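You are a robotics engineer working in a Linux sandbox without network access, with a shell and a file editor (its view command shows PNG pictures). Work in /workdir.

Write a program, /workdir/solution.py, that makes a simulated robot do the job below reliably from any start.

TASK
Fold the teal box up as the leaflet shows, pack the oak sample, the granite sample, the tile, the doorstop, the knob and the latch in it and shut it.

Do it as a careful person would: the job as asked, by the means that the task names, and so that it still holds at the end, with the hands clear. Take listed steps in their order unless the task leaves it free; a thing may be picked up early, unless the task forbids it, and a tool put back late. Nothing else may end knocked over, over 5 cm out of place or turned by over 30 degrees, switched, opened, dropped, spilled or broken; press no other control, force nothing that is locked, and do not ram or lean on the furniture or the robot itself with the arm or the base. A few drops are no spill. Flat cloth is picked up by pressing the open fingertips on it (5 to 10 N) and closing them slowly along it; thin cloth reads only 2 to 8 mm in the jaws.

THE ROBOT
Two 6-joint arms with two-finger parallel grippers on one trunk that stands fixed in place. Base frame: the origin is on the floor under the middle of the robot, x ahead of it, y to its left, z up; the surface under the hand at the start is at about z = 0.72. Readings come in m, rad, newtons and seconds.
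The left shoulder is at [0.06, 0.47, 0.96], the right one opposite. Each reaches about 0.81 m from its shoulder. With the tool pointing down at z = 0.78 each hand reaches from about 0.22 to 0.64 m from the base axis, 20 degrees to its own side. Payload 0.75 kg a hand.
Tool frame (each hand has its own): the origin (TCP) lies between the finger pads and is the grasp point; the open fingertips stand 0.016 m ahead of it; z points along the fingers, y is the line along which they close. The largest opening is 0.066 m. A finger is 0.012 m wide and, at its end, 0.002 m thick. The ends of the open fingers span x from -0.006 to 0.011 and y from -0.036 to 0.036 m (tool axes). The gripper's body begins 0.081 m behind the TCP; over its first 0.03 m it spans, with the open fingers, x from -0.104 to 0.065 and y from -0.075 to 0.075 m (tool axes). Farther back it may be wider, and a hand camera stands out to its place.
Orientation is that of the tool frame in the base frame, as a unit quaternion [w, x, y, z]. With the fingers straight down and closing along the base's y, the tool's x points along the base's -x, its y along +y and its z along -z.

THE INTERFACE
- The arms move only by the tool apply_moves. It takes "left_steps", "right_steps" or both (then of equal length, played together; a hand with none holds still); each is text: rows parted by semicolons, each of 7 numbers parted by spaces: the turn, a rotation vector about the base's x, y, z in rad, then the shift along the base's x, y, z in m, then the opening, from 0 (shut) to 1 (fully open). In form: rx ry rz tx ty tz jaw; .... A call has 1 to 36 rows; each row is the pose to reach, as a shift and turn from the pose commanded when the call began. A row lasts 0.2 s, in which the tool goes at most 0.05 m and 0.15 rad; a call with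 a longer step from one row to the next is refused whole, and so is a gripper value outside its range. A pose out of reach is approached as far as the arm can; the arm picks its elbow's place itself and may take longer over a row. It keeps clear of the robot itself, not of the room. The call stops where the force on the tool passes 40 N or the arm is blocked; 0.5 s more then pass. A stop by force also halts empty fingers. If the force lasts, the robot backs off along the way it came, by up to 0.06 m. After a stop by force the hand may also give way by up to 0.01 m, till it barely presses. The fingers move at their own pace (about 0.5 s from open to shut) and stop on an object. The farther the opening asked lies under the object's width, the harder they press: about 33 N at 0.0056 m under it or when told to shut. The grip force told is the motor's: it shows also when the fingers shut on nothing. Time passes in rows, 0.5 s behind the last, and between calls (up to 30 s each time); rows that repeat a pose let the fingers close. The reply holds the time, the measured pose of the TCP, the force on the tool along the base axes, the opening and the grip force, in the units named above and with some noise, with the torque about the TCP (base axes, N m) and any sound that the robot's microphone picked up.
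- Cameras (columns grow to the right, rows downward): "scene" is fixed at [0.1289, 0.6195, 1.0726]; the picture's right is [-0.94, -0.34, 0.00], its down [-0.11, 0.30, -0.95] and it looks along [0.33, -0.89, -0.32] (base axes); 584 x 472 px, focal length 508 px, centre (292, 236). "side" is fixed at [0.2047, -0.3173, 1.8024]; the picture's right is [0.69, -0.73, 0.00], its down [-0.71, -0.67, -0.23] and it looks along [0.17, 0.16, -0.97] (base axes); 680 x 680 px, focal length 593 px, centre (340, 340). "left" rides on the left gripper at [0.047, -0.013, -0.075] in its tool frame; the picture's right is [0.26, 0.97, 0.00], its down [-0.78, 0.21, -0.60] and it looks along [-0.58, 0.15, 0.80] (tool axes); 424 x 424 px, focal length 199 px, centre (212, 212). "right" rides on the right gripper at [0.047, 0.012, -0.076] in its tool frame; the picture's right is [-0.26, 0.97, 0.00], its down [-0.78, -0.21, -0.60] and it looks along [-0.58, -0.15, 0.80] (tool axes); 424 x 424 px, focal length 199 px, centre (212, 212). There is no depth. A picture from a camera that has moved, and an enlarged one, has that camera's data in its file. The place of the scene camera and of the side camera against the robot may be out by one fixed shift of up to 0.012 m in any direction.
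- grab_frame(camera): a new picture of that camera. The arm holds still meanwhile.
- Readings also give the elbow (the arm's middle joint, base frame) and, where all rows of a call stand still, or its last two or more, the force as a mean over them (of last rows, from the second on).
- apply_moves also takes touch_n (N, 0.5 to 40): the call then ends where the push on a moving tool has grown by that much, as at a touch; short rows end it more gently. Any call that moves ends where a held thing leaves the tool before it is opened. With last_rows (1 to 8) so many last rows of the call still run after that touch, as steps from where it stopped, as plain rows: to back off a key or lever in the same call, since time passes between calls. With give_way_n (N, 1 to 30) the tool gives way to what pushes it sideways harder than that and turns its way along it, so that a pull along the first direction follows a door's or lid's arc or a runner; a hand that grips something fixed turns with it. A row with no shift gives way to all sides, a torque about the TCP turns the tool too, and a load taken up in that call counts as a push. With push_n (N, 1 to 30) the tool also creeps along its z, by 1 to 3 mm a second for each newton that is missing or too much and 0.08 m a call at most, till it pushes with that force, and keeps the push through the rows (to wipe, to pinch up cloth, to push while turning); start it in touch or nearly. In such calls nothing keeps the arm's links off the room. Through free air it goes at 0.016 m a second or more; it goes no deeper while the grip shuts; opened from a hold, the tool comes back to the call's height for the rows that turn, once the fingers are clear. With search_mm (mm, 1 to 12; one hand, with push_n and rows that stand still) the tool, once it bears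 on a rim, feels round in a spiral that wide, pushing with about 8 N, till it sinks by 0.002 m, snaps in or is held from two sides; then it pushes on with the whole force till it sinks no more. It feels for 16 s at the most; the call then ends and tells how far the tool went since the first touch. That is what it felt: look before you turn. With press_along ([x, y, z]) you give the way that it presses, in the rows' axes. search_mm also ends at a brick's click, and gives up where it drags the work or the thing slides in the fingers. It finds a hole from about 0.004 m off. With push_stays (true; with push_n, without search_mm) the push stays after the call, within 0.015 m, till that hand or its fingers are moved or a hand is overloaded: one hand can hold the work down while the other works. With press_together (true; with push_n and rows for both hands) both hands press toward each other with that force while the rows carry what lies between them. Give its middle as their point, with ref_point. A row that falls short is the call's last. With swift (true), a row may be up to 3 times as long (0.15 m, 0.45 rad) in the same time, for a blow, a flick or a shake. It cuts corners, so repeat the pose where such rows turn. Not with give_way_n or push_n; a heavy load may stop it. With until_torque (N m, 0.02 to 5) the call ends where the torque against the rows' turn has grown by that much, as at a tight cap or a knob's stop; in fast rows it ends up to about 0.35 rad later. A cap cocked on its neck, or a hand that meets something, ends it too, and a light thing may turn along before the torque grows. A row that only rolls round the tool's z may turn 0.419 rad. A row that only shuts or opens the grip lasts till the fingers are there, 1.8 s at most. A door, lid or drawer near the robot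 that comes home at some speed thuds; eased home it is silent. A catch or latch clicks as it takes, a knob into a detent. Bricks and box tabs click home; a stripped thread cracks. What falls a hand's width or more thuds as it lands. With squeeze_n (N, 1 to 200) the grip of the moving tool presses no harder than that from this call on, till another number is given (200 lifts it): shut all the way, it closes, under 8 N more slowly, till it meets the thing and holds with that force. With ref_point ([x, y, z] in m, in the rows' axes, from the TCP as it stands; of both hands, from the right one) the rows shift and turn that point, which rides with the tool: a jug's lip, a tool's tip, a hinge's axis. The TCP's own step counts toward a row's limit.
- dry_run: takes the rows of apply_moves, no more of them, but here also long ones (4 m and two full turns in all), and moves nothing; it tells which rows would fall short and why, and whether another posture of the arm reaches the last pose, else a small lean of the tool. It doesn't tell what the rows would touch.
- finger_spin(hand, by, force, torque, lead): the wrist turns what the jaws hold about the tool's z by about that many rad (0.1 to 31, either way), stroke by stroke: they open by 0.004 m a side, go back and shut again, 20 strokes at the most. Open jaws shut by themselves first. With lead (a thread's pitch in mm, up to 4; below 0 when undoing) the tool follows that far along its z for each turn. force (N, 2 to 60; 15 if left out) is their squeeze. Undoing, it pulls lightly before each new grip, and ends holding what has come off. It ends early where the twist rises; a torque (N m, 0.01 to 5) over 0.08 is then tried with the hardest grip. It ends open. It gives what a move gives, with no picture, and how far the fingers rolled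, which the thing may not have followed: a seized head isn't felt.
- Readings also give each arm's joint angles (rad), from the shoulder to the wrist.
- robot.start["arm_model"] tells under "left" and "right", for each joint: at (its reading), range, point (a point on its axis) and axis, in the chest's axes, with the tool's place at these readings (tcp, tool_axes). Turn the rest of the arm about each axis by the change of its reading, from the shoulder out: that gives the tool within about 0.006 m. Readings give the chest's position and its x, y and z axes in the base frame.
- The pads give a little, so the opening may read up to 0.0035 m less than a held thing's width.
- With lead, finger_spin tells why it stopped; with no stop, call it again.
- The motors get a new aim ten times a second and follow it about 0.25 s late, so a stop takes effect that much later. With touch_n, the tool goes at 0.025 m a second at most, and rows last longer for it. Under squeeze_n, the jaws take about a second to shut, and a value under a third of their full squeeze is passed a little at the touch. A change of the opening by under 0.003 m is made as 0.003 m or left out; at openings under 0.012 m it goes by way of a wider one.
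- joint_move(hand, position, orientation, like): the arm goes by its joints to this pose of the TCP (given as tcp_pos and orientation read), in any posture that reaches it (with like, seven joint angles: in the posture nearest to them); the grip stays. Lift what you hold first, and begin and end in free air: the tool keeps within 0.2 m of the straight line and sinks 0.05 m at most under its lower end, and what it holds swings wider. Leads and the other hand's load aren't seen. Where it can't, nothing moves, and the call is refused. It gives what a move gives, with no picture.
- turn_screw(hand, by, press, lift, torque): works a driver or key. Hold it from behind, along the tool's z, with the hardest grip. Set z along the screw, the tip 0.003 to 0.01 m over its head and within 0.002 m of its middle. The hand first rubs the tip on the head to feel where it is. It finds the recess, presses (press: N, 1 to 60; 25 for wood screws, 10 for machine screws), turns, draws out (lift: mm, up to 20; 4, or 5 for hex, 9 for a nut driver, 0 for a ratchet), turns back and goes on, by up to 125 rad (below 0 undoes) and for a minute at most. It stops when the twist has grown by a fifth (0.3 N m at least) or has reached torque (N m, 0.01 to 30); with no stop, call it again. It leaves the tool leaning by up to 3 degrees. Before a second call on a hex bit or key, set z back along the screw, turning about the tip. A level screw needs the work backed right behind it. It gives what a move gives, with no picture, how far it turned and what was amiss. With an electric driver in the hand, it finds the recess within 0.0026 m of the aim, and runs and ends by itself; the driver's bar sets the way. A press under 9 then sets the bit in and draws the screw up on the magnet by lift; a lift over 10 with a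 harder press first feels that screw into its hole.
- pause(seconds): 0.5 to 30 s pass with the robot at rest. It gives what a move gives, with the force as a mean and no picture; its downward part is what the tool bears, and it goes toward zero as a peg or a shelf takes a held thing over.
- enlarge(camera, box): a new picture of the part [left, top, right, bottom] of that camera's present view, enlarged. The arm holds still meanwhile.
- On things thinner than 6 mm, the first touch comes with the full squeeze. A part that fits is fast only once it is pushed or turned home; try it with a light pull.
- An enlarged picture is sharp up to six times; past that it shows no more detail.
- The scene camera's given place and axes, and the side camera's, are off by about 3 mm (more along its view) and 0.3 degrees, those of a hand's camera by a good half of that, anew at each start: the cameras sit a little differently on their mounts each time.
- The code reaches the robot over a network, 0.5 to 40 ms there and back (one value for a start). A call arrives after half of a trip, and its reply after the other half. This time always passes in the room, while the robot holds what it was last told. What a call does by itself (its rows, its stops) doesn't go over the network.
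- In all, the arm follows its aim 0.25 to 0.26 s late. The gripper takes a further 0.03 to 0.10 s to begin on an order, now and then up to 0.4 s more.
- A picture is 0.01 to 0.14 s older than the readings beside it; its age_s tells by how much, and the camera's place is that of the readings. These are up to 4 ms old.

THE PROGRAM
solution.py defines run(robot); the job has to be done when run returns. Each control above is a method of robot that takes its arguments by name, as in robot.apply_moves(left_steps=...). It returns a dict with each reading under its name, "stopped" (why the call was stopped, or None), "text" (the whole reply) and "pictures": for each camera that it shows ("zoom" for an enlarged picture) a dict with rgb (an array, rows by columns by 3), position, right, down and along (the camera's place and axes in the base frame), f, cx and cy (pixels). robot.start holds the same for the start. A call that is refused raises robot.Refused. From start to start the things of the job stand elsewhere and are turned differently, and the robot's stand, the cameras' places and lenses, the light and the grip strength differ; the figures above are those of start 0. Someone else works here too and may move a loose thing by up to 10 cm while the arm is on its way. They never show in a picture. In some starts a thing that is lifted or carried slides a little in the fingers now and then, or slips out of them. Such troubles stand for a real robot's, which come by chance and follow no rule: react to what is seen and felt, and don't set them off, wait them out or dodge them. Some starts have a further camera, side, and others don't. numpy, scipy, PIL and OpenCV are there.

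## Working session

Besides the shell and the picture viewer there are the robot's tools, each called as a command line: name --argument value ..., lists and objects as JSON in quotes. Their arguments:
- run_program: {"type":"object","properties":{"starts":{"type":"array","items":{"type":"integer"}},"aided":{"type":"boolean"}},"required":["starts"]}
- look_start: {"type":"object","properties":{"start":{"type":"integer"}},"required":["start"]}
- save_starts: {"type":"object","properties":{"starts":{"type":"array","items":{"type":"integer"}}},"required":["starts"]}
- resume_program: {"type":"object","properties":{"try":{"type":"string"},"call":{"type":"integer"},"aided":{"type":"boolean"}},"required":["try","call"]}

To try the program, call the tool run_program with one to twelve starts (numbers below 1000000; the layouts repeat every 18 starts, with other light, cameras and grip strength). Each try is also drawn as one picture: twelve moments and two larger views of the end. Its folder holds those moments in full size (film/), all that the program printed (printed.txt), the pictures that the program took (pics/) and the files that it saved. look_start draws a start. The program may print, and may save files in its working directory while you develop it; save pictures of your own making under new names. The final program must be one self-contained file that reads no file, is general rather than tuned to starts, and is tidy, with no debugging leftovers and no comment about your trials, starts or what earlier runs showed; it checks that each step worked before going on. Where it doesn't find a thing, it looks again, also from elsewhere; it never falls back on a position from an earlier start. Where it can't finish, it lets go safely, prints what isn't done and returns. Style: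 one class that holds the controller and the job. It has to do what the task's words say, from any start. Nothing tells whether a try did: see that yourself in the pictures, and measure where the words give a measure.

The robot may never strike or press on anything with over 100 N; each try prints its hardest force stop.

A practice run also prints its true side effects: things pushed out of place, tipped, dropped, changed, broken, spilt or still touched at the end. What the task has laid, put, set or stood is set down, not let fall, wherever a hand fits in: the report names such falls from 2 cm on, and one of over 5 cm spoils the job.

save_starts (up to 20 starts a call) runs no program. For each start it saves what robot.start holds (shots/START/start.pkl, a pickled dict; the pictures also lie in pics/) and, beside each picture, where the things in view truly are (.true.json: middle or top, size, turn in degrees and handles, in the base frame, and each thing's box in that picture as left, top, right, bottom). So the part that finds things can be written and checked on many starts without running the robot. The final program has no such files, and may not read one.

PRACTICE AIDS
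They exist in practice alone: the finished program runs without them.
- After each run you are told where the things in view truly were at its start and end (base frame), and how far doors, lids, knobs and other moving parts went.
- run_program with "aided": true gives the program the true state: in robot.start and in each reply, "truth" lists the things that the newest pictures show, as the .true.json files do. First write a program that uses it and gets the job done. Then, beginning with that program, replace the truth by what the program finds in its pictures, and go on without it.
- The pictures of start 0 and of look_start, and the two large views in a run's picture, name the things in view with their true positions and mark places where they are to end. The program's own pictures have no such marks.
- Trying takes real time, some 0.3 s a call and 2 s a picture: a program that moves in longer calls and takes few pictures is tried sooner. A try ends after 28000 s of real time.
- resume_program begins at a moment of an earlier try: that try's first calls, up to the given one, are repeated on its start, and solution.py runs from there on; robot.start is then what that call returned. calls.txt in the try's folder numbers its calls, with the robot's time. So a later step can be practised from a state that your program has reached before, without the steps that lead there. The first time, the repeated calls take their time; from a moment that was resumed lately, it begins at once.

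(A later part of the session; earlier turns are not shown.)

run_program --starts '[82,88,74,77,87,89,76,79]' --aided true

```text
start 82: the program ran to its end; ended at 1639 s after 836 calls; force stops 3, the hardest at 40 N; side effects: none; picture: runs/079_start82/film.png
truly, at the start (base frame, m): teal box middle [0.432, -0.242, 0.721], turned 157.0 degrees; oak sample middle [0.431, 0.028, 0.729], turned -38.0 degrees; teal box inside top [0.431, -0.244, 0.723], turned 157.0 degrees; granite sample middle [0.464, 0.131, 0.729], turned 172.0 degrees; tile middle [0.595, 0.255, 0.729], turned 10.0 degrees; doorstop middle [0.317, 0.102, 0.731], turned -146.0 degrees; knob middle [0.385, 0.285, 0.731], turned -137.0 degrees; latch middle [0.638, 0.092, 0.73], turned 44.0 degrees; teal box right side middle [0.32, -0.195, 0.721], turned to 0.0 degrees (shut 90.0, open 0.0); teal box right front ear middle [0.371, -0.078, 0.721], turned to -0.0 degrees (shut 90.0, open 0.0); teal box front wall middle [0.482, -0.126, 0.721], turned to -0.0 degrees (shut 90.0, open 0.0); teal box wall top middle [0.493, -0.101, 0.721], turned to -0.0 degrees (shut 90.0, open 0.0); teal box inner wall middle [0.503, -0.076, 0.721], turned to 0.0 degrees (shut 90.0, open 0.0); teal box right back ear middle [0.271, -0.31, 0.721], turned to 0.0 degrees (shut 90.0, open 0.0); teal box back wall middle [0.382, -0.359, 0.721], turned to -0.0 degrees (shut 90.0, open 0.0); teal box left side middle [0.543, -0.29, 0.721], turned to 0.0 degrees (shut 90.0, open 0.0)
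truly, at the end (base frame, m): teal box middle [0.349, -0.1, 0.721], turned -172.0 degrees; oak sample middle [0.295, -0.069, 0.732], turned 97.0 degrees; teal box inside top [0.35, -0.102, 0.723], turned -172.0 degrees; granite sample middle [0.309, -0.155, 0.732], turned -82.0 degrees; tile middle [0.394, -0.052, 0.732], turned -82.0 degrees; doorstop middle [0.407, -0.155, 0.734], turned 102.0 degrees; knob middle [0.406, -0.109, 0.734], turned -38.0 degrees; latch middle [0.349, -0.103, 0.733], turned -82.0 degrees; teal box right back ear middle [0.294, -0.207, 0.746], turned to 90.4 degrees (shut 90.0, open 0.0); teal box back wall middle [0.363, -0.201, 0.746], turned to 89.5 degrees (shut 90.0, open 0.0); teal box left back ear middle [0.431, -0.188, 0.746], turned to 90.6 degrees (shut 90.0, open 0.0); teal box lid middle [0.35, -0.106, 0.767], turned to 92.4 degrees (shut 90.0, open 0.0); teal box right lid wing middle [0.259, -0.115, 0.748], turned to 90.1 degrees (shut 90.0, open 0.0); teal box right side middle [0.254, -0.113, 0.746], turned to 89.5 degrees (shut 90.0, open 0.0)
truly, parts that move: teal box right side turns from 90 (shut) to 0 (open) degrees: 0 at the start, -0.5 to 138.7 on the way, 89.5 at the end; teal box right front ear turns from 90 (shut) to 0 (open) degrees: -0 at the start, -6.4 to 158.1 on the way, 89.6 at the end; teal box front wall turns from 90 (shut) to 0 (open) degrees: -0 at the start, -1.1 to 91.2 on the way, 89.5 at the end; teal box wall top turns from 90 (shut) to 0 (open) degrees: -0 at the start, -0.2 to 101 on the way, 80.4 at the end; teal box inner wall turns from 90 (shut) to 0 (open) degrees: 0 at the start, 0 to 110 on the way, 98.6 at the end; teal box right back ear turns from 90 (shut) to 0 (open) degrees: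 0 at the start, -7 to 157.4 on the way, 90.4 at the end; teal box back wall turns from 90 (shut) to 0 (open) degrees: -0 at the start, -0.5 to 89.5 on the way, 89.5 at the end; teal box left side turns from 90 (shut) to 0 (open) degrees: 0 at the start, -0.1 to 139.4 on the way, 88.6 at the end
337 roll in did not work: stopped in row 1 (right hand): the force on the tool passed its limit at 40 N (the readings are from after the stop); the commanded pose is now the measured one
385 roll in did not work: stopped in row 2 (right hand): the force on the tool passed its limit at 40 N (the readings are from after the stop); the commanded pose is now the measured one
412 roll in did not work: stopped in row 3 (left hand): the held thing left the tool; the commanded pose is now the measured one
441 roll in did not work: stopped in row 2 (right hand): the force on the tool passed its limit at 40 N (the readings are from after the stop); the commanded pose is now the measured one
619 pack did not work: the right hand met something on its way
790 The box is folded, packed and shut.
790 END calls 836 t 1639 cpu 132 {'oak ': '-49 38 12', 'gran': '-47 -49 12', 'tile': '51 41 12', 'door': '50 -63 14', 'knob': '55 -17 14', 'latc': '0 -3 13'} front 90 back 90 lid 92 tuck 88 w+ 89 w- 90

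start 88: the program ran to its end; ended at 1338 s after 674 calls; force stops 0; side effects: none; picture: runs/079_start88/film.png
truly, at the start (base frame, m): teal box middle [0.396, -0.306, 0.721], turned -173.0 degrees; oak sample middle [0.448, 0.24, 0.729], turned -105.0 degrees; teal box inside top [0.396, -0.308, 0.723], turned -173.0 degrees; granite sample middle [0.538, 0.023, 0.729], turned 152.0 degrees; tile middle [0.602, 0.108, 0.729], turned 159.0 degrees; doorstop middle [0.268, 0.157, 0.731], turned -161.0 degrees; knob middle [0.438, 0.008, 0.731], turned 64.0 degrees; latch middle [0.454, 0.1, 0.73], turned -173.0 degrees; teal box front wall middle [0.382, -0.18, 0.721], turned to -0.0 degrees (shut 90.0, open 0.0); teal box wall top middle [0.379, -0.153, 0.721], turned to -0.0 degrees (shut 90.0, open 0.0); teal box inner wall middle [0.375, -0.126, 0.721], turned to 0.0 degrees (shut 90.0, open 0.0); teal box right front ear middle [0.261, -0.193, 0.721], turned to -0.0 degrees (shut 90.0, open 0.0); teal box left front ear middle [0.502, -0.165, 0.721], turned to -0.0 degrees (shut 90.0, open 0.0); teal box right side middle [0.276, -0.32, 0.721], turned to 0.0 degrees (shut 90.0, open 0.0); teal box left side middle [0.517, -0.292, 0.721], turned to 0.0 degrees (shut 90.0, open 0.0); teal box back wall middle [0.411, -0.431, 0.721], turned to -0.0 degrees (shut 90.0, open 0.0)
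truly, at the end (base frame, m): teal box middle [0.344, -0.08, 0.721], turned -155.0 degrees; oak sample middle [0.37, -0.019, 0.732], turned -66.0 degrees; teal box inside top [0.344, -0.082, 0.723], turned -155.0 degrees; granite sample middle [0.322, -0.123, 0.732], turned 108.0 degrees; tile middle [0.296, -0.048, 0.732], turned 109.0 degrees; doorstop middle [0.419, -0.115, 0.734], turned -15.0 degrees; knob middle [0.4, -0.071, 0.734], turned -91.0 degrees; latch middle [0.355, -0.089, 0.733], turned 122.0 degrees; teal box right back ear middle [0.322, -0.198, 0.746], turned to 90.7 degrees (shut 90.0, open 0.0); teal box back wall middle [0.387, -0.174, 0.746], turned to 87.6 degrees (shut 90.0, open 0.0); teal box right lid wing middle [0.261, -0.122, 0.751], turned to 89.4 degrees (shut 90.0, open 0.0); teal box right side middle [0.256, -0.121, 0.746], turned to 89.5 degrees (shut 90.0, open 0.0); teal box left back ear middle [0.447, -0.14, 0.746], turned to 90.7 degrees (shut 90.0, open 0.0); teal box lid middle [0.347, -0.087, 0.77], turned to 92.7 degrees (shut 90.0, open 0.0)
truly, parts that move: teal box front wall turns from 90 (shut) to 0 (open) degrees: -0 at the start, -3.1 to 90.8 on the way, 89.5 at the end; teal box wall top turns from 90 (shut) to 0 (open) degrees: -0 at the start, -0.2 to 99.9 on the way, 80.7 at the end; teal box inner wall turns from 90 (shut) to 0 (open) degrees: 0 at the start, 0 to 108.6 on the way, 98.4 at the end; teal box right front ear turns from 90 (shut) to 0 (open) degrees: -0 at the start, -6.7 to 157.5 on the way, 89.6 at the end; teal box left front ear turns from 90 (shut) to 0 (open) degrees: -0 at the start, -11 to 158.4 on the way, 89.6 at the end; teal box right side turns from 90 (shut) to 0 (open) degrees: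 0 at the start, -0.1 to 138.6 on the way, 89.5 at the end; teal box left side turns from 90 (shut) to 0 (open) degrees: 0 at the start, -0.1 to 140.3 on the way, 88.7 at the end; teal box back wall turns from 90 (shut) to 0 (open) degrees: -0 at the start, -0.9 to 90.5 on the way, 87.6 at the end
632 The box is folded, packed and shut.
632 END calls 674 t 1338 cpu 88 {'oak ': '49 44 12', 'gran': '-38 -30 12', 'tile': '-30 49 12', 'door': '53 -63 14', 'knob': '55 -16 14', 'latc': '6 -13 13'} front 90 back 88 lid 93 tuck 87 w+ 89 w- 89

start 74: the program ran to its end; ended at 1469 s after 756 calls; force stops 0; side effects: none; picture: runs/079_start74/film.png
truly, at the start (base frame, m): teal box middle [0.329, -0.356, 0.721], turned 142.0 degrees; oak sample middle [0.418, 0.023, 0.729], turned -2.0 degrees; teal box inside top [0.328, -0.357, 0.723], turned 142.0 degrees; granite sample middle [0.293, 0.13, 0.729], turned 3.0 degrees; tile middle [0.504, -0.048, 0.729], turned -86.0 degrees; doorstop middle [0.263, 0.044, 0.731], turned -35.0 degrees; knob middle [0.416, 0.11, 0.731], turned 92.0 degrees; latch middle [0.314, -0.068, 0.73], turned 143.0 degrees; teal box left side middle [0.425, -0.43, 0.721], turned to 0.0 degrees (shut 90.0, open 0.0); teal box front wall middle [0.406, -0.256, 0.721], turned to -0.0 degrees (shut 90.0, open 0.0); teal box wall top middle [0.423, -0.233, 0.721], turned to -0.0 degrees (shut 90.0, open 0.0); teal box left front ear middle [0.502, -0.328, 0.721], turned to -0.0 degrees (shut 90.0, open 0.0); teal box inner wall middle [0.439, -0.212, 0.721], turned to 0.0 degrees (shut 90.0, open 0.0); teal box right side middle [0.233, -0.282, 0.721], turned to 0.0 degrees (shut 90.0, open 0.0); teal box back wall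 middle [0.252, -0.456, 0.721], turned to -0.0 degrees (shut 90.0, open 0.0); teal box right front ear middle [0.31, -0.181, 0.721], turned to -0.0 degrees (shut 90.0, open 0.0)
truly, at the end (base frame, m): teal box middle [0.349, -0.218, 0.721], turned -171.0 degrees; oak sample middle [0.307, -0.279, 0.732], turned 98.0 degrees; teal box inside top [0.35, -0.219, 0.723], turned -171.0 degrees; granite sample middle [0.393, -0.171, 0.732], turned 98.0 degrees; tile middle [0.293, -0.184, 0.732], turned 98.0 degrees; doorstop middle [0.409, -0.276, 0.734], turned 64.0 degrees; knob middle [0.4, -0.223, 0.734], turned 130.0 degrees; latch middle [0.349, -0.222, 0.733], turned -82.0 degrees; teal box right back ear middle [0.296, -0.324, 0.746], turned to 92.2 degrees (shut 90.0, open 0.0); teal box back wall middle [0.365, -0.319, 0.746], turned to 87.7 degrees (shut 90.0, open 0.0); teal box lid middle [0.351, -0.224, 0.772], turned to 91.3 degrees (shut 90.0, open 0.0); teal box left back ear middle [0.433, -0.303, 0.746], turned to 92.1 degrees (shut 90.0, open 0.0); teal box right lid wing middle [0.259, -0.235, 0.753], turned to 89.2 degrees (shut 90.0, open 0.0); teal box right side middle [0.254, -0.233, 0.746], turned to 89.5 degrees (shut 90.0, open 0.0); teal box left lid wing middle [0.442, -0.206, 0.753], turned to 88.0 degrees (shut 90.0, open 0.0); teal box left side middle [0.445, -0.203, 0.746], turned to 89.5 degrees (shut 90.0, open 0.0)
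truly, parts that move: teal box left side turns from 90 (shut) to 0 (open) degrees: 0 at the start, -0.2 to 139.7 on the way, 89.5 at the end; teal box front wall turns from 90 (shut) to 0 (open) degrees: -0 at the start, -2.1 to 90.8 on the way, 89.5 at the end; teal box wall top turns from 90 (shut) to 0 (open) degrees: -0 at the start, -0.2 to 100 on the way, 80.2 at the end; teal box left front ear turns from 90 (shut) to 0 (open) degrees: -0 at the start, -7.7 to 158.4 on the way, 89.6 at the end; teal box inner wall turns from 90 (shut) to 0 (open) degrees: 0 at the start, 0 to 111.4 on the way, 98.9 at the end; teal box right side turns from 90 (shut) to 0 (open) degrees: 0 at the start, -0.3 to 141.4 on the way, 89.5 at the end; teal box back wall turns from 90 (shut) to 0 (open) degrees: -0 at the start, -0.6 to 87.7 on the way, 87.7 at the end; teal box right front ear turns from 90 (shut) to 0 (open) degrees: -0 at the start, -11.3 to 158.2 on the way, 89.6 at the end
171 turn ears did not work: stopped in row 9 (left hand): the held thing left the tool; the commanded pose is now the measured one
728 The box is folded, packed and shut.
728 END calls 756 t 1469 cpu 102 {'oak ': '-51 -54 12', 'gran': '51 40 12', 'tile': '-50 42 12', 'door': '50 -67 14', 'knob': '50 -13 14', 'latc': '-1 -4 13'} front 90 back 88 lid 91 tuck 88 w+ 88 w- 89

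start 77: the program ran to its end; ended at 1396 s after 712 calls; force stops 0; side effects: none; picture: runs/079_start77/film.png
truly, at the start (base frame, m): teal box middle [0.34, -0.156, 0.721], turned -167.0 degrees; oak sample middle [0.373, 0.221, 0.729], turned -10.0 degrees; teal box inside top [0.34, -0.158, 0.723], turned -167.0 degrees; granite sample middle [0.613, 0.169, 0.729], turned 45.0 degrees; tile middle [0.476, 0.22, 0.729], turned 139.0 degrees; doorstop middle [0.562, 0.071, 0.731], turned -97.0 degrees; knob middle [0.304, 0.282, 0.731], turned -83.0 degrees; latch middle [0.423, 0.123, 0.73], turned 14.0 degrees; teal box front wall middle [0.311, -0.033, 0.721], turned to -0.0 degrees (shut 90.0, open 0.0); teal box wall top middle [0.305, -0.006, 0.721], turned to -0.0 degrees (shut 90.0, open 0.0); teal box left side middle [0.458, -0.129, 0.721], turned to 0.0 degrees (shut 90.0, open 0.0); teal box inner wall middle [0.298, 0.02, 0.721], turned to 0.0 degrees (shut 90.0, open 0.0); teal box right side middle [0.222, -0.184, 0.721], turned to 0.0 degrees (shut 90.0, open 0.0); teal box left front ear middle [0.429, -0.005, 0.721], turned to -0.0 degrees (shut 90.0, open 0.0); teal box right front ear middle [0.193, -0.06, 0.721], turned to -0.0 degrees (shut 90.0, open 0.0); teal box back wall middle [0.368, -0.279, 0.721], turned to -0.0 degrees (shut 90.0, open 0.0)
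truly, at the end (base frame, m): teal box middle [0.359, -0.105, 0.721], turned -163.0 degrees; oak sample middle [0.393, -0.048, 0.732], turned 107.0 degrees; teal box inside top [0.359, -0.107, 0.723], turned -163.0 degrees; granite sample middle [0.328, -0.168, 0.732], turned -70.0 degrees; tile middle [0.301, -0.08, 0.732], turned 107.0 degrees; doorstop middle [0.425, -0.147, 0.734], turned -100.0 degrees; knob middle [0.415, -0.105, 0.734], turned 25.0 degrees; latch middle [0.359, -0.112, 0.733], turned 106.0 degrees; teal box right back ear middle [0.322, -0.22, 0.746], turned to 89.8 degrees (shut 90.0, open 0.0); teal box back wall middle [0.389, -0.203, 0.746], turned to 88.8 degrees (shut 90.0, open 0.0); teal box right lid wing middle [0.272, -0.136, 0.748], turned to 89.5 degrees (shut 90.0, open 0.0); teal box left back ear middle [0.454, -0.178, 0.746], turned to 89.6 degrees (shut 90.0, open 0.0); teal box right side middle [0.267, -0.134, 0.746], turned to 89.5 degrees (shut 90.0, open 0.0); teal box lid middle [0.361, -0.111, 0.767], turned to 93.2 degrees (shut 90.0, open 0.0)
truly, parts that move: teal box front wall turns from 90 (shut) to 0 (open) degrees: -0 at the start, -1.2 to 91 on the way, 89.5 at the end; teal box wall top turns from 90 (shut) to 0 (open) degrees: -0 at the start, -0.2 to 105.6 on the way, 81 at the end; teal box left side turns from 90 (shut) to 0 (open) degrees: 0 at the start, -0.4 to 139.5 on the way, 88.7 at the end; teal box inner wall turns from 90 (shut) to 0 (open) degrees: 0 at the start, 0 to 108.9 on the way, 98.1 at the end; teal box right side turns from 90 (shut) to 0 (open) degrees: 0 at the start, -0.1 to 138.4 on the way, 89.5 at the end; teal box left front ear turns from 90 (shut) to 0 (open) degrees: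 -0 at the start, -7.4 to 156.7 on the way, 89.6 at the end; teal box right front ear turns from 90 (shut) to 0 (open) degrees: -0 at the start, -6 to 157.3 on the way, 89.6 at the end; teal box back wall turns from 90 (shut) to 0 (open) degrees: -0 at the start, -0.7 to 88.8 on the way, 88.8 at the end
93 tip ear did not work: the ear slid out from between the fingers
513 pack did not work: the left hand holds 0.0 mm
667 The box is folded, packed and shut.
667 END calls 712 t 1396 cpu 93 {'oak ': '49 45 12', 'gran': '-48 -51 12', 'tile': '-48 41 12', 'door': '51 -59 14', 'knob': '54 -16 14', 'latc': '-2 -7 13'} front 90 back 89 lid 93 tuck 87 w+ 89 w- 90

start 87: the program ran to its end; ended at 1673 s after 870 calls; force stops 0; side effects: none; picture: runs/079_start87/film.png
truly, at the start (base frame, m): teal box middle [0.31, -0.242, 0.721], turned 179.0 degrees; oak sample middle [0.21, 0.167, 0.729], turned 132.0 degrees; teal box inside top [0.31, -0.243, 0.723], turned 179.0 degrees; granite sample middle [0.458, 0.076, 0.729], turned -84.0 degrees; tile middle [0.44, -0.022, 0.729], turned -170.0 degrees; doorstop middle [0.232, 0.008, 0.731], turned -86.0 degrees; knob middle [0.569, 0.003, 0.731], turned -165.0 degrees; latch middle [0.503, -0.203, 0.73], turned 68.0 degrees; teal box inner wall middle [0.314, -0.06, 0.721], turned to 0.0 degrees (shut 90.0, open 0.0); teal box wall top middle [0.313, -0.088, 0.721], turned to -0.0 degrees (shut 90.0, open 0.0); teal box left side middle [0.431, -0.244, 0.721], turned to 0.0 degrees (shut 90.0, open 0.0); teal box front wall middle [0.312, -0.116, 0.721], turned to -0.0 degrees (shut 90.0, open 0.0); teal box left front ear middle [0.434, -0.117, 0.721], turned to -0.0 degrees (shut 90.0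, open 0.0); teal box back wall middle [0.307, -0.368, 0.721], turned to -0.0 degrees (shut 90.0, open 0.0); teal box right side middle [0.189, -0.239, 0.721], turned to 0.0 degrees (shut 90.0, open 0.0); teal box right front ear middle [0.192, -0.112, 0.721], turned to -0.0 degrees (shut 90.0, open 0.0)
truly, at the end (base frame, m): teal box middle [0.332, -0.285, 0.721], turned -170.0 degrees; oak sample middle [0.296, -0.353, 0.732], turned -80.0 degrees; teal box inside top [0.332, -0.286, 0.723], turned -170.0 degrees; granite sample middle [0.373, -0.231, 0.732], turned 101.0 degrees; tile middle [0.274, -0.251, 0.732], turned -80.0 degrees; doorstop middle [0.394, -0.335, 0.734], turned 46.0 degrees; knob middle [0.386, -0.281, 0.734], turned 173.0 degrees; latch middle [0.332, -0.294, 0.733], turned 99.0 degrees; teal box right back ear middle [0.28, -0.392, 0.746], turned to 92.3 degrees (shut 90.0, open 0.0); teal box back wall middle [0.349, -0.385, 0.746], turned to 90.3 degrees (shut 90.0, open 0.0); teal box lid middle [0.333, -0.289, 0.768], turned to 91.2 degrees (shut 90.0, open 0.0); teal box left back ear middle [0.417, -0.368, 0.746], turned to 92.3 degrees (shut 90.0, open 0.0); teal box right lid wing middle [0.241, -0.303, 0.749], turned to 89.3 degrees (shut 90.0, open 0.0); teal box right side middle [0.236, -0.302, 0.746], turned to 89.4 degrees (shut 90.0, open 0.0); teal box left lid wing middle [0.423, -0.271, 0.749], turned to 89.3 degrees (shut 90.0, open 0.0); teal box left side middle [0.427, -0.268, 0.746], turned to 89.4 degrees (shut 90.0, open 0.0)
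truly, parts that move: teal box inner wall turns from 90 (shut) to 0 (open) degrees: 0 at the start, -2.2 to 108.8 on the way, 99.4 at the end; teal box wall top turns from 90 (shut) to 0 (open) degrees: -0 at the start, -0.2 to 101.9 on the way, 79.6 at the end; teal box left side turns from 90 (shut) to 0 (open) degrees: 0 at the start, -0.3 to 140.2 on the way, 89.4 at the end; teal box front wall turns from 90 (shut) to 0 (open) degrees: -0 at the start, -1.7 to 90.5 on the way, 89.5 at the end; teal box left front ear turns from 90 (shut) to 0 (open) degrees: -0 at the start, -10.6 to 159.1 on the way, 89.6 at the end; teal box back wall turns from 90 (shut) to 0 (open) degrees: -0 at the start, -3.3 to 90.3 on the way, 90.3 at the end; teal box right side turns from 90 (shut) to 0 (open) degrees: 0 at the start, -0.1 to 139.5 on the way, 89.4 at the end; teal box right front ear turns from 90 (shut) to 0 (open) degrees: -0 at the start, -7.4 to 154.8 on the way, 89.6 at the end
102 tip ear did not work: the ear slid out from between the fingers
136 tip ear did not work: the ear slid out from between the fingers
427 curl rim did not work: the box is not where it was
606 pack did not work: the left hand holds 45.3 mm
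637 pack did not work: the left hand holds 45.1 mm
663 pack did not work: the left hand holds 45.1 mm
842 The box is folded, packed and shut.
842 END calls 870 t 1673 cpu 142 {'oak ': '-47 -61 12', 'gran': '50 46 12', 'tile': '-51 44 12', 'door': '52 -60 14', 'knob': '54 -5 14', 'latc': '-2 -9 13'} front 90 back 90 lid 91 tuck 89 w+ 89 w- 89

start 89: the program ran to its end; ended at 1447 s after 750 calls; force stops 0; side effects: none; picture: runs/079_start89/film.png
truly, at the start (base frame, m): teal box middle [0.519, -0.284, 0.721], turned 178.0 degrees; oak sample middle [0.415, -0.027, 0.729], turned 165.0 degrees; teal box inside top [0.519, -0.286, 0.723], turned 178.0 degrees; granite sample middle [0.42, 0.156, 0.729], turned -56.0 degrees; tile middle [0.591, 0.223, 0.729], turned 135.0 degrees; doorstop middle [0.422, 0.05, 0.731], turned 51.0 degrees; knob middle [0.64, 0.118, 0.731], turned 144.0 degrees; latch middle [0.532, 0.132, 0.73], turned -165.0 degrees; teal box right front ear middle [0.403, -0.151, 0.721], turned to -0.0 degrees (shut 90.0, open 0.0); teal box right side middle [0.398, -0.279, 0.721], turned to 0.0 degrees (shut 90.0, open 0.0); teal box inner wall middle [0.526, -0.102, 0.721], turned to 0.0 degrees (shut 90.0, open 0.0); teal box wall top middle [0.525, -0.13, 0.721], turned to 0.0 degrees (shut 90.0, open 0.0); teal box front wall middle [0.524, -0.158, 0.721], turned to 0.0 degrees (shut 90.0, open 0.0); teal box right back ear middle [0.393, -0.404, 0.722], turned to 0.0 degrees (shut 90.0, open 0.0); teal box left front ear middle [0.645, -0.162, 0.722], turned to 0.0 degrees (shut 90.0, open 0.0)
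truly, at the end (base frame, m): teal box middle [0.405, -0.163, 0.721], turned -178.0 degrees; oak sample middle [0.454, -0.118, 0.732], turned 90.0 degrees; teal box inside top [0.405, -0.164, 0.723], turned -178.0 degrees; granite sample middle [0.356, -0.22, 0.732], turned -88.0 degrees; tile middle [0.352, -0.121, 0.732], turned 91.0 degrees; doorstop middle [0.458, -0.221, 0.734], turned 50.0 degrees; knob middle [0.457, -0.172, 0.734], turned 96.0 degrees; latch middle [0.403, -0.161, 0.733], turned -88.0 degrees; teal box right back ear middle [0.338, -0.262, 0.746], turned to 91.3 degrees (shut 90.0, open 0.0); teal box back wall middle [0.407, -0.265, 0.746], turned to 87.6 degrees (shut 90.0, open 0.0); teal box left back ear middle [0.476, -0.258, 0.746], turned to 91.3 degrees (shut 90.0, open 0.0); teal box lid middle [0.405, -0.17, 0.772], turned to 91.6 degrees (shut 90.0, open 0.0); teal box right lid wing middle [0.312, -0.169, 0.753], turned to 89.4 degrees (shut 90.0, open 0.0); teal box right side middle [0.308, -0.165, 0.746], turned to 89.5 degrees (shut 90.0, open 0.0); teal box left lid wing middle [0.497, -0.164, 0.753], turned to 89.4 degrees (shut 90.0, open 0.0); teal box left side middle [0.501, -0.16, 0.746], turned to 89.5 degrees (shut 90.0, open 0.0)
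truly, parts that move: teal box right front ear turns from 90 (shut) to 0 (open) degrees: -0 at the start, -4.7 to 156.6 on the way, 89.6 at the end; teal box right side turns from 90 (shut) to 0 (open) degrees: 0 at the start, -0.4 to 137.7 on the way, 89.5 at the end; teal box inner wall turns from 90 (shut) to 0 (open) degrees: 0 at the start, 0 to 108.9 on the way, 98.4 at the end; teal box wall top turns from 90 (shut) to 0 (open) degrees: 0 at the start, -0.2 to 103.1 on the way, 80.7 at the end; teal box front wall turns from 90 (shut) to 0 (open) degrees: 0 at the start, -0.3 to 90.5 on the way, 89.5 at the end; teal box right back ear turns from 90 (shut) to 0 (open) degrees: 0 at the start, -4.9 to 157.1 on the way, 91.3 at the end; teal box left front ear turns from 90 (shut) to 0 (open) degrees: 0 at the start, -7.5 to 158 on the way, 89.6 at the end; teal box back wall turns from 90 (shut) to 0 (open) degrees: -0 at the start, -0.7 to 87.6 on the way, 87.6 at the end
705 The box is folded, packed and shut.
705 END calls 750 t 1447 cpu 94 {'oak ': '51 43 12', 'gran': '-51 -55 12', 'tile': '-52 44 12', 'door': '51 -60 14', 'knob': '52 -11 14', 'latc': '-2 2 13'} front 90 back 88 lid 92 tuck 88 w+ 89 w- 89

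start 76: the program ran to its end; ended at 1504 s after 770 calls; force stops 0; side effects: none; picture: runs/079_start76/film.png
truly, at the start (base frame, m): teal box middle [0.335, -0.306, 0.721], turned 160.0 degrees; oak sample middle [0.491, -0.029, 0.729], turned -56.0 degrees; teal box inside top [0.334, -0.307, 0.723], turned 160.0 degrees; granite sample middle [0.238, 0.051, 0.729], turned -150.0 degrees; tile middle [0.431, 0.186, 0.729], turned 157.0 degrees; doorstop middle [0.583, -0.036, 0.731], turned -178.0 degrees; knob middle [0.415, 0.103, 0.731], turned 134.0 degrees; latch middle [0.355, -0.017, 0.73], turned -174.0 degrees; teal box front wall middle [0.379, -0.187, 0.721], turned to -0.0 degrees (shut 90.0, open 0.0); teal box wall top middle [0.388, -0.161, 0.721], turned to -0.0 degrees (shut 90.0, open 0.0); teal box inner wall middle [0.398, -0.136, 0.721], turned to 0.0 degrees (shut 90.0, open 0.0); teal box right front ear middle [0.266, -0.144, 0.721], turned to -0.0 degrees (shut 90.0, open 0.0); teal box left front ear middle [0.493, -0.228, 0.721], turned to -0.0 degrees (shut 90.0, open 0.0); teal box right side middle [0.221, -0.264, 0.721], turned to 0.0 degrees (shut 90.0, open 0.0); teal box left side middle [0.448, -0.348, 0.721], turned to 0.0 degrees (shut 90.0, open 0.0); sample box leaflet middle [0.637, -0.347, 0.853], turned -91.0 degrees
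truly, at the end (base frame, m): teal box middle [0.398, -0.224, 0.721], turned -179.0 degrees; oak sample middle [0.348, -0.28, 0.732], turned 90.0 degrees; teal box inside top [0.398, -0.226, 0.723], turned -179.0 degrees; granite sample middle [0.448, -0.182, 0.732], turned -91.0 degrees; tile middle [0.346, -0.182, 0.732], turned 89.0 degrees; doorstop middle [0.448, -0.285, 0.734], turned 81.0 degrees; knob middle [0.452, -0.243, 0.734], turned -143.0 degrees; latch middle [0.399, -0.23, 0.733], turned -89.0 degrees; teal box right back ear middle [0.329, -0.323, 0.746], turned to 89.4 degrees (shut 90.0, open 0.0); teal box back wall middle [0.399, -0.327, 0.746], turned to 87.4 degrees (shut 90.0, open 0.0); teal box lid middle [0.398, -0.231, 0.772], turned to 92.0 degrees (shut 90.0, open 0.0); teal box right lid wing middle [0.306, -0.229, 0.752], turned to 90.7 degrees (shut 90.0, open 0.0); teal box left back ear middle [0.468, -0.322, 0.746], turned to 89.4 degrees (shut 90.0, open 0.0); teal box right side middle [0.301, -0.225, 0.746], turned to 89.5 degrees (shut 90.0, open 0.0); teal box left lid wing middle [0.49, -0.227, 0.752], turned to 89.5 degrees (shut 90.0, open 0.0); teal box left side middle [0.495, -0.223, 0.746], turned to 89.5 degrees (shut 90.0, open 0.0)
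truly, parts that move: teal box front wall turns from 90 (shut) to 0 (open) degrees: -0 at the start, -0.9 to 90.5 on the way, 89.5 at the end; teal box wall top turns from 90 (shut) to 0 (open) degrees: -0 at the start, -0.2 to 100.8 on the way, 80.6 at the end; teal box inner wall turns from 90 (shut) to 0 (open) degrees: 0 at the start, 0 to 108.7 on the way, 98.5 at the end; teal box right front ear turns from 90 (shut) to 0 (open) degrees: -0 at the start, -6.8 to 157.9 on the way, 89.6 at the end; teal box left front ear turns from 90 (shut) to 0 (open) degrees: -0 at the start, -7.3 to 158.1 on the way, 89.6 at the end; teal box right side turns from 90 (shut) to 0 (open) degrees: 0 at the start, -0.1 to 138.8 on the way, 89.5 at the end; teal box left side turns from 90 (shut) to 0 (open) degrees: 0 at the start, -0.1 to 139.5 on the way, 89.5 at the end; teal box back wall turns from 90 (shut) to 0 (open) degrees: -0 at the start, -0.5 to 87.4 on the way, 87.4 at the end
742 The box is folded, packed and shut.
742 END calls 770 t 1504 cpu 88 {'oak ': '-51 -55 12', 'gran': '51 41 12', 'tile': '-51 43 12', 'door': '49 -62 14', 'knob': '54 -20 14', 'latc': '1 -6 13'} front 90 back 87 lid 92 tuck 88 w+ 90 w- 91

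start 79: the program ran to its end; ended at 1374 s after 702 calls; force stops 1, the hardest at 40 N; side effects: none; picture: runs/079_start79/film.png
truly, at the start (base frame, m): teal box middle [0.371, -0.232, 0.721], turned -157.0 degrees; oak sample middle [0.396, 0.089, 0.729], turned 101.0 degrees; teal box inside top [0.372, -0.233, 0.723], turned -157.0 degrees; granite sample middle [0.506, 0.188, 0.729], turned -92.0 degrees; tile middle [0.527, 0.022, 0.729], turned -156.0 degrees; doorstop middle [0.277, 0.03, 0.731], turned -13.0 degrees; knob middle [0.6, -0.05, 0.731], turned -174.0 degrees; latch middle [0.285, 0.139, 0.73], turned -127.0 degrees; teal box left side middle [0.483, -0.184, 0.721], turned to 0.0 degrees (shut 90.0, open 0.0); teal box back wall middle [0.421, -0.348, 0.721], turned to -0.0 degrees (shut 90.0, open 0.0); teal box left back ear middle [0.532, -0.3, 0.721], turned to 0.0 degrees (shut 90.0, open 0.0); teal box front wall middle [0.322, -0.116, 0.721], turned to -0.0 degrees (shut 90.0, open 0.0); teal box left front ear middle [0.432, -0.067, 0.721], turned to -0.0 degrees (shut 90.0, open 0.0); teal box right side middle [0.26, -0.279, 0.721], turned to 0.0 degrees (shut 90.0, open 0.0); teal box wall top middle [0.311, -0.09, 0.721], turned to -0.0 degrees (shut 90.0, open 0.0); teal box inner wall middle [0.3, -0.065, 0.721], turned to 0.0 degrees (shut 90.0, open 0.0)
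truly, at the end (base frame, m): teal box middle [0.413, -0.156, 0.721], turned -177.0 degrees; oak sample middle [0.36, -0.113, 0.732], turned -89.0 degrees; teal box inside top [0.413, -0.157, 0.723], turned -177.0 degrees; granite sample middle [0.458, -0.105, 0.732], turned -88.0 degrees; tile middle [0.367, -0.215, 0.732], turned -85.0 degrees; doorstop middle [0.471, -0.218, 0.734], turned 79.0 degrees; latch middle [0.412, -0.159, 0.733], turned -91.0 degrees; teal box back wall middle [0.418, -0.257, 0.746], turned to 89.2 degrees (shut 90.0, open 0.0); teal box left back ear middle [0.487, -0.251, 0.746], turned to 89.5 degrees (shut 90.0, open 0.0); teal box right lid wing middle [0.322, -0.163, 0.748], turned to 90.9 degrees (shut 90.0, open 0.0); teal box lid middle [0.413, -0.161, 0.767], turned to 92.7 degrees (shut 90.0, open 0.0); teal box right side middle [0.316, -0.16, 0.746], turned to 89.4 degrees (shut 90.0, open 0.0); teal box left lid wing middle [0.505, -0.154, 0.748], turned to 90.6 degrees (shut 90.0, open 0.0); teal box left side middle [0.51, -0.151, 0.746], turned to 89.4 degrees (shut 90.0, open 0.0)
truly, parts that move: teal box left side turns from 90 (shut) to 0 (open) degrees: 0 at the start, -0.1 to 139.2 on the way, 89.4 at the end; teal box back wall turns from 90 (shut) to 0 (open) degrees: -0 at the start, -0.3 to 89.2 on the way, 89.2 at the end; teal box left back ear turns from 90 (shut) to 0 (open) degrees: 0 at the start, -7 to 158.6 on the way, 89.5 at the end; teal box front wall turns from 90 (shut) to 0 (open) degrees: -0 at the start, -2.4 to 90.8 on the way, 89.4 at the end; teal box left front ear turns from 90 (shut) to 0 (open) degrees: -0 at the start, -7.8 to 158.3 on the way, 89.6 at the end; teal box right side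 turns from 90 (shut) to 0 (open) degrees: 0 at the start, -0.1 to 138.6 on the way, 89.4 at the end; teal box wall top turns from 90 (shut) to 0 (open) degrees: -0 at the start, -0.7 to 98.7 on the way, 85.5 at the end; teal box inner wall turns from 90 (shut) to 0 (open) degrees: 0 at the start, 0 to 108.9 on the way, 93.6 at the end
335 roll in did not work: stopped in row 1 (left hand): the force on the tool passed its limit at 40 N (the readings are from after the stop); the commanded pose is now the measured one
658 The box is folded, packed and shut.
658 END calls 702 t 1374 cpu 104 {'oak ': '-51 46 12', 'gran': '48 49 12', 'tile': '-49 -57 12', 'door': '55 -65 14', 'knob': '52 -15 14', 'latc': '-1 -3 13'} front 89 back 89 lid 93 tuck 87 w+ 91 w- 91
```

```bash
cd /workdir/dev; ./fl 079_start82 "337 roll" "start_back" 130 | grep -v "^STOP" | cut -c1-130 | head -90
```

```text
== 337 roll_in 
340 glance by[0.7 -0.4 -0.0] err[-4.7 3.8 0.7] 
341 r move w25.7 e[0 1 0] F[1 1 1] box[4 -4 -1 0] 
342 r jaws 0 w2.0 e[0 1 -0] F[-3 0 4] box[3 -4 -1 0] 
343 r move w2.0 e[0 1 -0] F[-2 -2 4] box[3 -4 -1 0] 
344 r move w2.0 e[-2 0 -1] F[-4 -4 2] box[-32 170 -8 0] 
345 r move w2.0 e[-1 0 -1] F[-4 -5 2] box[5 -5 0 0] 
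346 r jaws 22 w21.8 e[0 0 -1] F[0 -1 1] box[5 -4 0 0] 
347 r move w21.8 e[0 -1 1] F[1 0 -3] box[5 -4 0 0] 
352 survey at[289 -141 0] by[-1 -1 0] err[-6.3 3.4 0.5] agree[0.87 0.87 0.87] fe- 89/86
356 r move w0.0 e[-1 1 1] F[-2 -2 3] box[6 -3 0 0] 
357 r move w0.0 e[-1 1 1] F[-4 -4 14] box[7 -3 0 0] 
358 r move w0.0 e[0 2 1] F[-4 -6 19] box[7 -2 0 0] 
361 glance by[1.5 -0.2 -0.0] err[-6.9 2.2 0.4] fe- 89/86
362 l move w49.9 e[0 1 0] F[-4 5 3] box[7 -2 0 0] front 65 rim 72
363 l move w50.3 e[2 1 -0] F[-4 9 3] box[7 -2 0 0] fe- 90 front 85 rim 58
364 l move w47.2 e[2 0 1] F[-2 5 4] box[7 -2 0 0] fe- 100 front 91 rim 63 inner 5 fe+ 100
365 l move w47.2 e[4 3 -1] F[-2 8 6] box[7 -2 0 0] rim 80 inner 14
366 l move w44.1 e[4 1 2] F[-3 7 8] box[7 -2 0 0] fe- 96 rim 94 inner 21 fe+ 97
367 l move w38.2 e[2 0 -0] F[-2 5 5] box[7 -2 0 0] fe- 93 rim 99 inner 37 fe+ 93
368 l move w29.3 e[1 -1 4] F[-4 7 6] box[7 -2 0 0] inner 52
369 l move w23.0 e[2 -1 3] F[3 -8 -6] box[7 -2 0 0] fe- 90 front 89 rim 97 inner 62 fe+ 90
370 l move w14.4 e[2 -2 1] F[4 -8 -4] box[7 -2 0 0] rim 75 inner 96
371 l jaws 0 w13.7 e[1 -1 1] F[3 -5 -6] box[7 -2 0 0] inner 97
372 l jaws 18 w18.7 e[1 0 1] F[4 -6 -3] box[7 -2 0 0] 
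373 l move w19.1 e[0 2 -1] F[-4 11 2] box[7 -2 0 0] 
roll in did not work: stopped in row 1 (right hand): the force on the tool passed its limit at 40 N (the readings are from after t
375 l jaws 25 w25.4 e[-1 1 1] F[-3 7 -0] box[7 4 0 0] rim 73 inner 88
376 l move w25.0 e[2 -6 15] F[0 -1 -3] box[10 4 -1 0] front 52 rim 56 inner 55 fe+ 88
378 r move w0.0 e[3 -1 1] F[3 2 -4] box[10 4 -1 0] s+ 83
385 survey at[294 -134 -0] by[4 7 -1] err[-6.2 3.0 0.8] agree[0.98 0.98] front 48/52 rim 78/56 inner 38/55 fe+ 92/88
337 roll_in  w2.0 >[290 -140 0] (352 err[-6 3 0]  a[0.87 0.87 0.87]) w13.7 (385 err[-6 3 1] rim 78/56 inner 38/55 a[0.98 0.98]) | 
== 385 roll_in 
388 r move w0.0 e[0 0 1] F[-2 -2 2] box[6 -3 -1 0] 
389 r move w0.0 e[0 0 1] F[-4 -3 13] box[7 -1 -1 0] 
390 r move w0.0 e[1 2 2] F[-3 -4 18] box[7 -1 -1 0] 
393 glance by[0.3 -1.2 0.0] err[-6.9 -0.2 0.8] front 48/52 rim 78/56 inner 38/55 fe+ 92/88
394 l move w49.9 e[2 0 -0] F[-3 4 3] box[7 0 -1 0] front 58
395 l move w50.3 e[2 2 -2] F[-4 8 2] box[7 0 -1 0] fe- 107 front 88 rim 49 inner 49 fe+ 92
396 l move w47.6 e[1 2 -2] F[-3 6 3] box[7 0 -1 0] fe- 95 fe+ 95
397 l move w47.6 e[3 3 -3] F[-2 8 4] box[7 0 -1 0] fe- 98 inner 57
398 l move w44.5 e[1 3 -5] F[-4 6 2] box[7 0 -1 0] fe- 89 front 87 rim 61 inner 68 fe+ 89
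399 l move w37.4 e[1 4 -6] F[-2 5 3] box[7 0 -1 0] rim 63 inner 79
400 l move w27.7 e[3 4 -3] F[-4 13 5] box[7 0 -1 0] front 89 rim 71 inner 86
401 l move w18.3 e[0 0 0] F[-4 8 2] box[9 -2 -1 1] rim 76 inner 93
roll in did not work: stopped in row 2 (right hand): the force on the tool passed its limit at 40 N (the readings are from after t
402 l move w19.5 e[0 2 -14] F[4 -8 -10] box[9 -1 -1 4] rim 71 inner 76 back 4
405 r move w0.0 e[3 2 4] F[2 3 -4] box[9 -2 -1 0] front 52 rim 56 inner 55 back -0
412 survey at[297 -134 -0] by[3 2 -0] err[-6.0 3.3 0.6] agree[0.99 0.97] front 48/52 rim 62/56 fe+ 92/88
385 roll_in  (412 err[-6 3 1]  a[0.99 0.97]) | 
== 412 roll_in 
415 r move w0.0 e[0 -1 0] F[-1 -2 2] box[6 -3 -1 0] 
416 r move w0.0 e[0 1 1] F[-3 -2 10] box[7 -1 -1 0] 
417 r move w0.0 e[1 1 1] F[-1 0 16] box[7 -1 -1 0] 
418 r move w0.0 e[0 1 1] F[0 1 20] box[7 -1 -1 0] 
421 glance by[0.7 0.0 -0.1] err[-6.3 1.3 0.5] front 48/52 rim 62/56 fe+ 92/88
422 l move w49.9 e[2 0 0] F[-3 6 3] box[6 -1 -1 0] front 55
423 l move w50.3 e[2 1 -2] F[-3 8 2] box[6 -1 -1 0] fe- 107 front 86 rim 50 inner 49
424 l move w47.6 e[2 1 -2] F[-4 7 3] box[6 -1 -1 0] fe- 95 fe+ 91
425 l move w47.6 e[3 3 -4] F[-3 7 3] box[6 -1 -1 0] fe- 99 inner 57
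426 l move w44.5 e[0 3 -5] F[-3 6 2] box[6 -1 -1 0] fe- 90 rim 60 inner 71 fe+ 89
427 l move w38.6 e[-3 1 -6] F[-3 6 2] box[6 -1 -1 0] rim 62 inner 80
428 l move w29.6 e[-2 1 -2] F[-4 11 4] box[6 -1 -1 0] front 88 rim 65 inner 90
429 l move w20.3 e[0 0 0] F[1 -3 2] box[7 -1 -1 0] rim 76
430 r move w0.0 e[0 0 0] F[0 0 3] box[7 -1 -1 0] 
roll in did not work: stopped in row 3 (left hand): the held thing left the tool; the commanded pose is now the measured one
431 l move w20.3 e[0 3 -18] F[9 -14 -11] box[8 1 -1 4] rim 74 inner 82 back 4
433 l move w19.5 e[1 -6 12] F[-4 9 -1] box[6 3 0 0] fe- 88 front 50 rim 57 inner 56 back -0
434 r move w0.0 e[3 2 5] F[3 2 -4] box[6 3 0 0] 
441 survey at[297 -128 0] by[-1 5 1] err[-7.1 2.8 0.5] agree[0.99 0.99] front 47/50 rim 62/57 inner 59/56 fe+ 92/88
412 roll_in  (441 err[-7 3 0]  a[0.99 0.99]) | 
== 441 roll_in 
444 r move w0.0 e[-1 0 0] F[-1 -1 2] box[7 -3 0 0] 
445 r move w0.0 e[1 0 1] F[-5 -4 11] box[7 -3 0 0] 
446 r move w0.0 e[1 1 2] F[-3 -2 15] box[7 -3 0 0] 
447 r move w0.0 e[0 0 1] F[-4 -5 22] box[7 -3 0 0] 
450 glance by[0.5 -1.7 -0.1] err[-6.5 0.1 0.4] front 47/50 rim 62/57 inner 59/56 fe+ 92/88
451 l move w50.7 e[1 0 0] F[-3 4 3] box[7 0 0 0] fe- 90 front 56 inner 54
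452 l move w51.1 e[1 1 -1] F[-3 8 2] box[7 0 0 0] fe- 108 front 88 rim 49 inner 49 fe+ 91
453 l move w47.2 e[2 1 -2] F[-4 6 2] box[7 0 0 0] fe- 95 fe+ 94
454 l move w47.2 e[2 2 -3] F[-3 5 4] box[7 0 0 0] fe- 99 inner 56
455 l move w44.1 e[0 4 -6] F[-2 6 2] box[7 0 0 0] fe- 89 rim 62 inner 69 fe+ 89
456 l move w39.4 e[-2 2 -5] F[-3 4 2] box[7 0 0 0] inner 78
457 l move w28.5 e[0 0 0] F[2 -4 2] box[7 0 0 0] rim 69 inner 88
458 r move w0.0 e[0 2 1] F[1 3 3] box[7 0 0 0] 
459 r move w0.0 e[-1 1 2] F[2 5 10] box[7 -2 0 0] 
460 r move w0.0 e[-1 0 1] F[3 7 17] box[6 -2 0 0] 
461 l move w20.7 e[0 0 0] F[-4 8 2] box[7 -4 0 1] rim 74 inner 93
roll in did not work: stopped in row 2 (right hand): the force on the tool passed its limit at 40 N (the readings are from after t
462 l move w20.7 e[-1 4 -22] F[8 -16 -13] box[7 -2 0 4] inner 84 back 4
```

```bash
cd /workdir/dev; grep -h " pack" ../runs/079_start87/steps.txt ../runs/079_start88/steps.txt | cut -c1-150; ./fl 079_start87 "606 pack" "637 pack" 130 | grep " l \|spot" | head; ./fl 079_start77 "513 pack" "ZZ" 130 | grep " l \|spot" | head -8;  ./fl 079_start82 "619 pack" "ZZ" 130 | grep " r \|spot" | head -8; ./fl 079_start74 "171 turn" "ZZ" 130 | head -24 | tail -14
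```

```text
524 pack  latc:r[2 5 -0] w19.2 | 
542 pack  tile:l[2 1 -0] w41.3 | 
563 pack  w1.9 >[390 0 8] (583 err[5 2 0]  a[0.94 0.94]) door:r[0 1] w42.6 | 
606 pack  gran:l[2 3 0] w45.3 (625 err[0 1 -0]  a[0.88 0.88 0.89]) things gran[2 1 1] knob[1 1] oak [0 1 1] tile[2 1 -1] door[2 -0] latc[3 1 1] | 
637 pack  gran:l[1 3 1] w45.1 (651 err[0 1 -0]  a[0.89 0.89 0.90]) things gran[2 0 0] knob[1 0] oak [0 0 1] tile[2 1 -0] door[3 0] latc[3 1 0] | 
663 pack  gran:l[2 2 -0] w45.1 (679 err[0 2 -0]  a[0.88 0.88 0.89]) things knob[1 0] gran[2 1 0] oak [0 0 0] tile[2 1 -0] door[3 -1] latc[3 2 0] | 
691 pack  gran:l[2 -1 0] w41.4 | 
710 pack  oak :l[2 1 2] w41.9 | 
731 pack  w2.7 >[350 -60 16] knob:l[1 -1] w28.6 | 
The box is folded, packed and shut.
416 pack  knob:r[-2 -0] w31.0 | 
436 pack  oak :l[2 -3 1] w41.1 | lid -4
457 pack  latc:l[-2 -4 -1] w19.3 | 
476 pack  w2.1 >[340 -20 0] door:l[0 -2] w42.6 | 
518 pack  tile:l[-1 -5 1] w41.3 | 
540 pack  gran:l[9 -7 -1] w41.5 | 
The box is folded, packed and shut.
611 spot granite sample by[0.7 -2.0 0.0] err[1.7 3.0 0.0]
614 l move w65.9 e[0 0 -1] F[-2 2 2] box[-3 0 1 0] 
617 l move w65.9 e[1 -2 -0] F[-2 4 1] box[-3 0 1 0] 
618 l jaws 0 w45.3 e[2 -3 0] F[-3 4 4] box[-3 0 1 0] 
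619 l jaws 61 w61.1 e[2 -3 0] F[0 -1 0] box[-3 0 1 0] 
620 l move w61.1 e[1 -5 3] F[0 -1 -4] box[-3 0 1 0] 
517 spot latch by[1.4 2.2 -0.6] err[4.5 3.0 -0.4]
521 l move w42.0 e[0 -1 -0] F[-4 4 1] box[-1 -2 0 0] 
524 l move w42.0 e[-1 2 1] F[5 -4 -3] box[-1 -2 0 0] 
525 l jaws 0 w0.0 e[-1 2 1] F[3 -3 -4] box[-1 -2 0 0] 
526 l move w0.0 e[2 0 3] F[2 -1 -4] box[-1 -2 0 0] 
540 spot latch by[1.1 -1.7 0.6] err[4.9 3.0 -0.4]
542 l move w42.0 e[0 0 -0] F[-3 4 1] box[-1 -2 0 0] 
545 l move w42.0 e[0 0 1] F[1 0 1] box[-1 -2 0 0] 
623 spot oak sample by[7.8 9.4 -17.4] err[-7.0 3.8 1.8]
628 spot oak sample by[-0.9 0.6 -0.5] err[-7.9 4.4 1.3]
629 r move w65.9 e[9 1 18] F[-4 -6 16] box[14 9 0 0] 
630 r move w65.5 e[1 0 3] F[8 6 -3] box[11 7 0 0] 
651 spot oak sample by[-0.1 -0.8 -1.1] err[-7.2 3.8 0.9]
668 r move w26.5 e[-1 -1 -2] F[0 -1 1] box[9 -6 -1 0] 
669 r jaws 0 w2.7 e[-1 -2 -3] F[0 -1 5] box[5 -6 -1 0] 
670 r move w2.7 e[-4 0 -2] F[-9 -8 1] box[6 -6 0 1] 
192 spot tile by[-1.9 -2.6 -0.2] err[-1.7 -0.8 0.7]
195 l move w66.0 e[-1 -1 1] F[0 6 2] box[-1 -7 0 0] 
198 l move w66.0 e[1 0 0] F[-2 -11 -6] box[-1 -7 0 0] 
199 l jaws 0 w43.2 e[0 2 0] F[-2 -11 -0] box[-1 -7 0 0] 
200 l move w43.2 e[-1 2 -2] F[-2 -10 -5] box[-1 -7 0 0] 
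204 l move w41.7 e[0 0 0] F[3 7 -0] box[-1 -7 0 0] 
205 l move w41.7 e[1 0 1] F[0 8 8] box[-1 -7 0 0] 
206 l jaws 50 w50.7 e[0 -2 1] F[1 5 7] box[-1 -7 0 0] 
207 l move w50.7 e[2 -1 -0] F[-3 -6 -2] box[-1 -7 0 0] 
212 spot latch by[-0.4 3.4 -1.2] err[-3.8 2.0 -0.3]
214 l move w41.7 e[0 0 1] F[-6 -9 -3] box[-1 -7 0 0] 
216 l move w41.7 e[-1 -1 -0] F[-6 -9 -4] box[-1 -7 0 0] 
217 l jaws 0 w19.2 e[-1 -1 1] F[-2 -3 0] box[-1 -7 0 0] 
STOP stopped in row 9 (left hand): the held thing left the tool; the commanded pose is now the measured one
```

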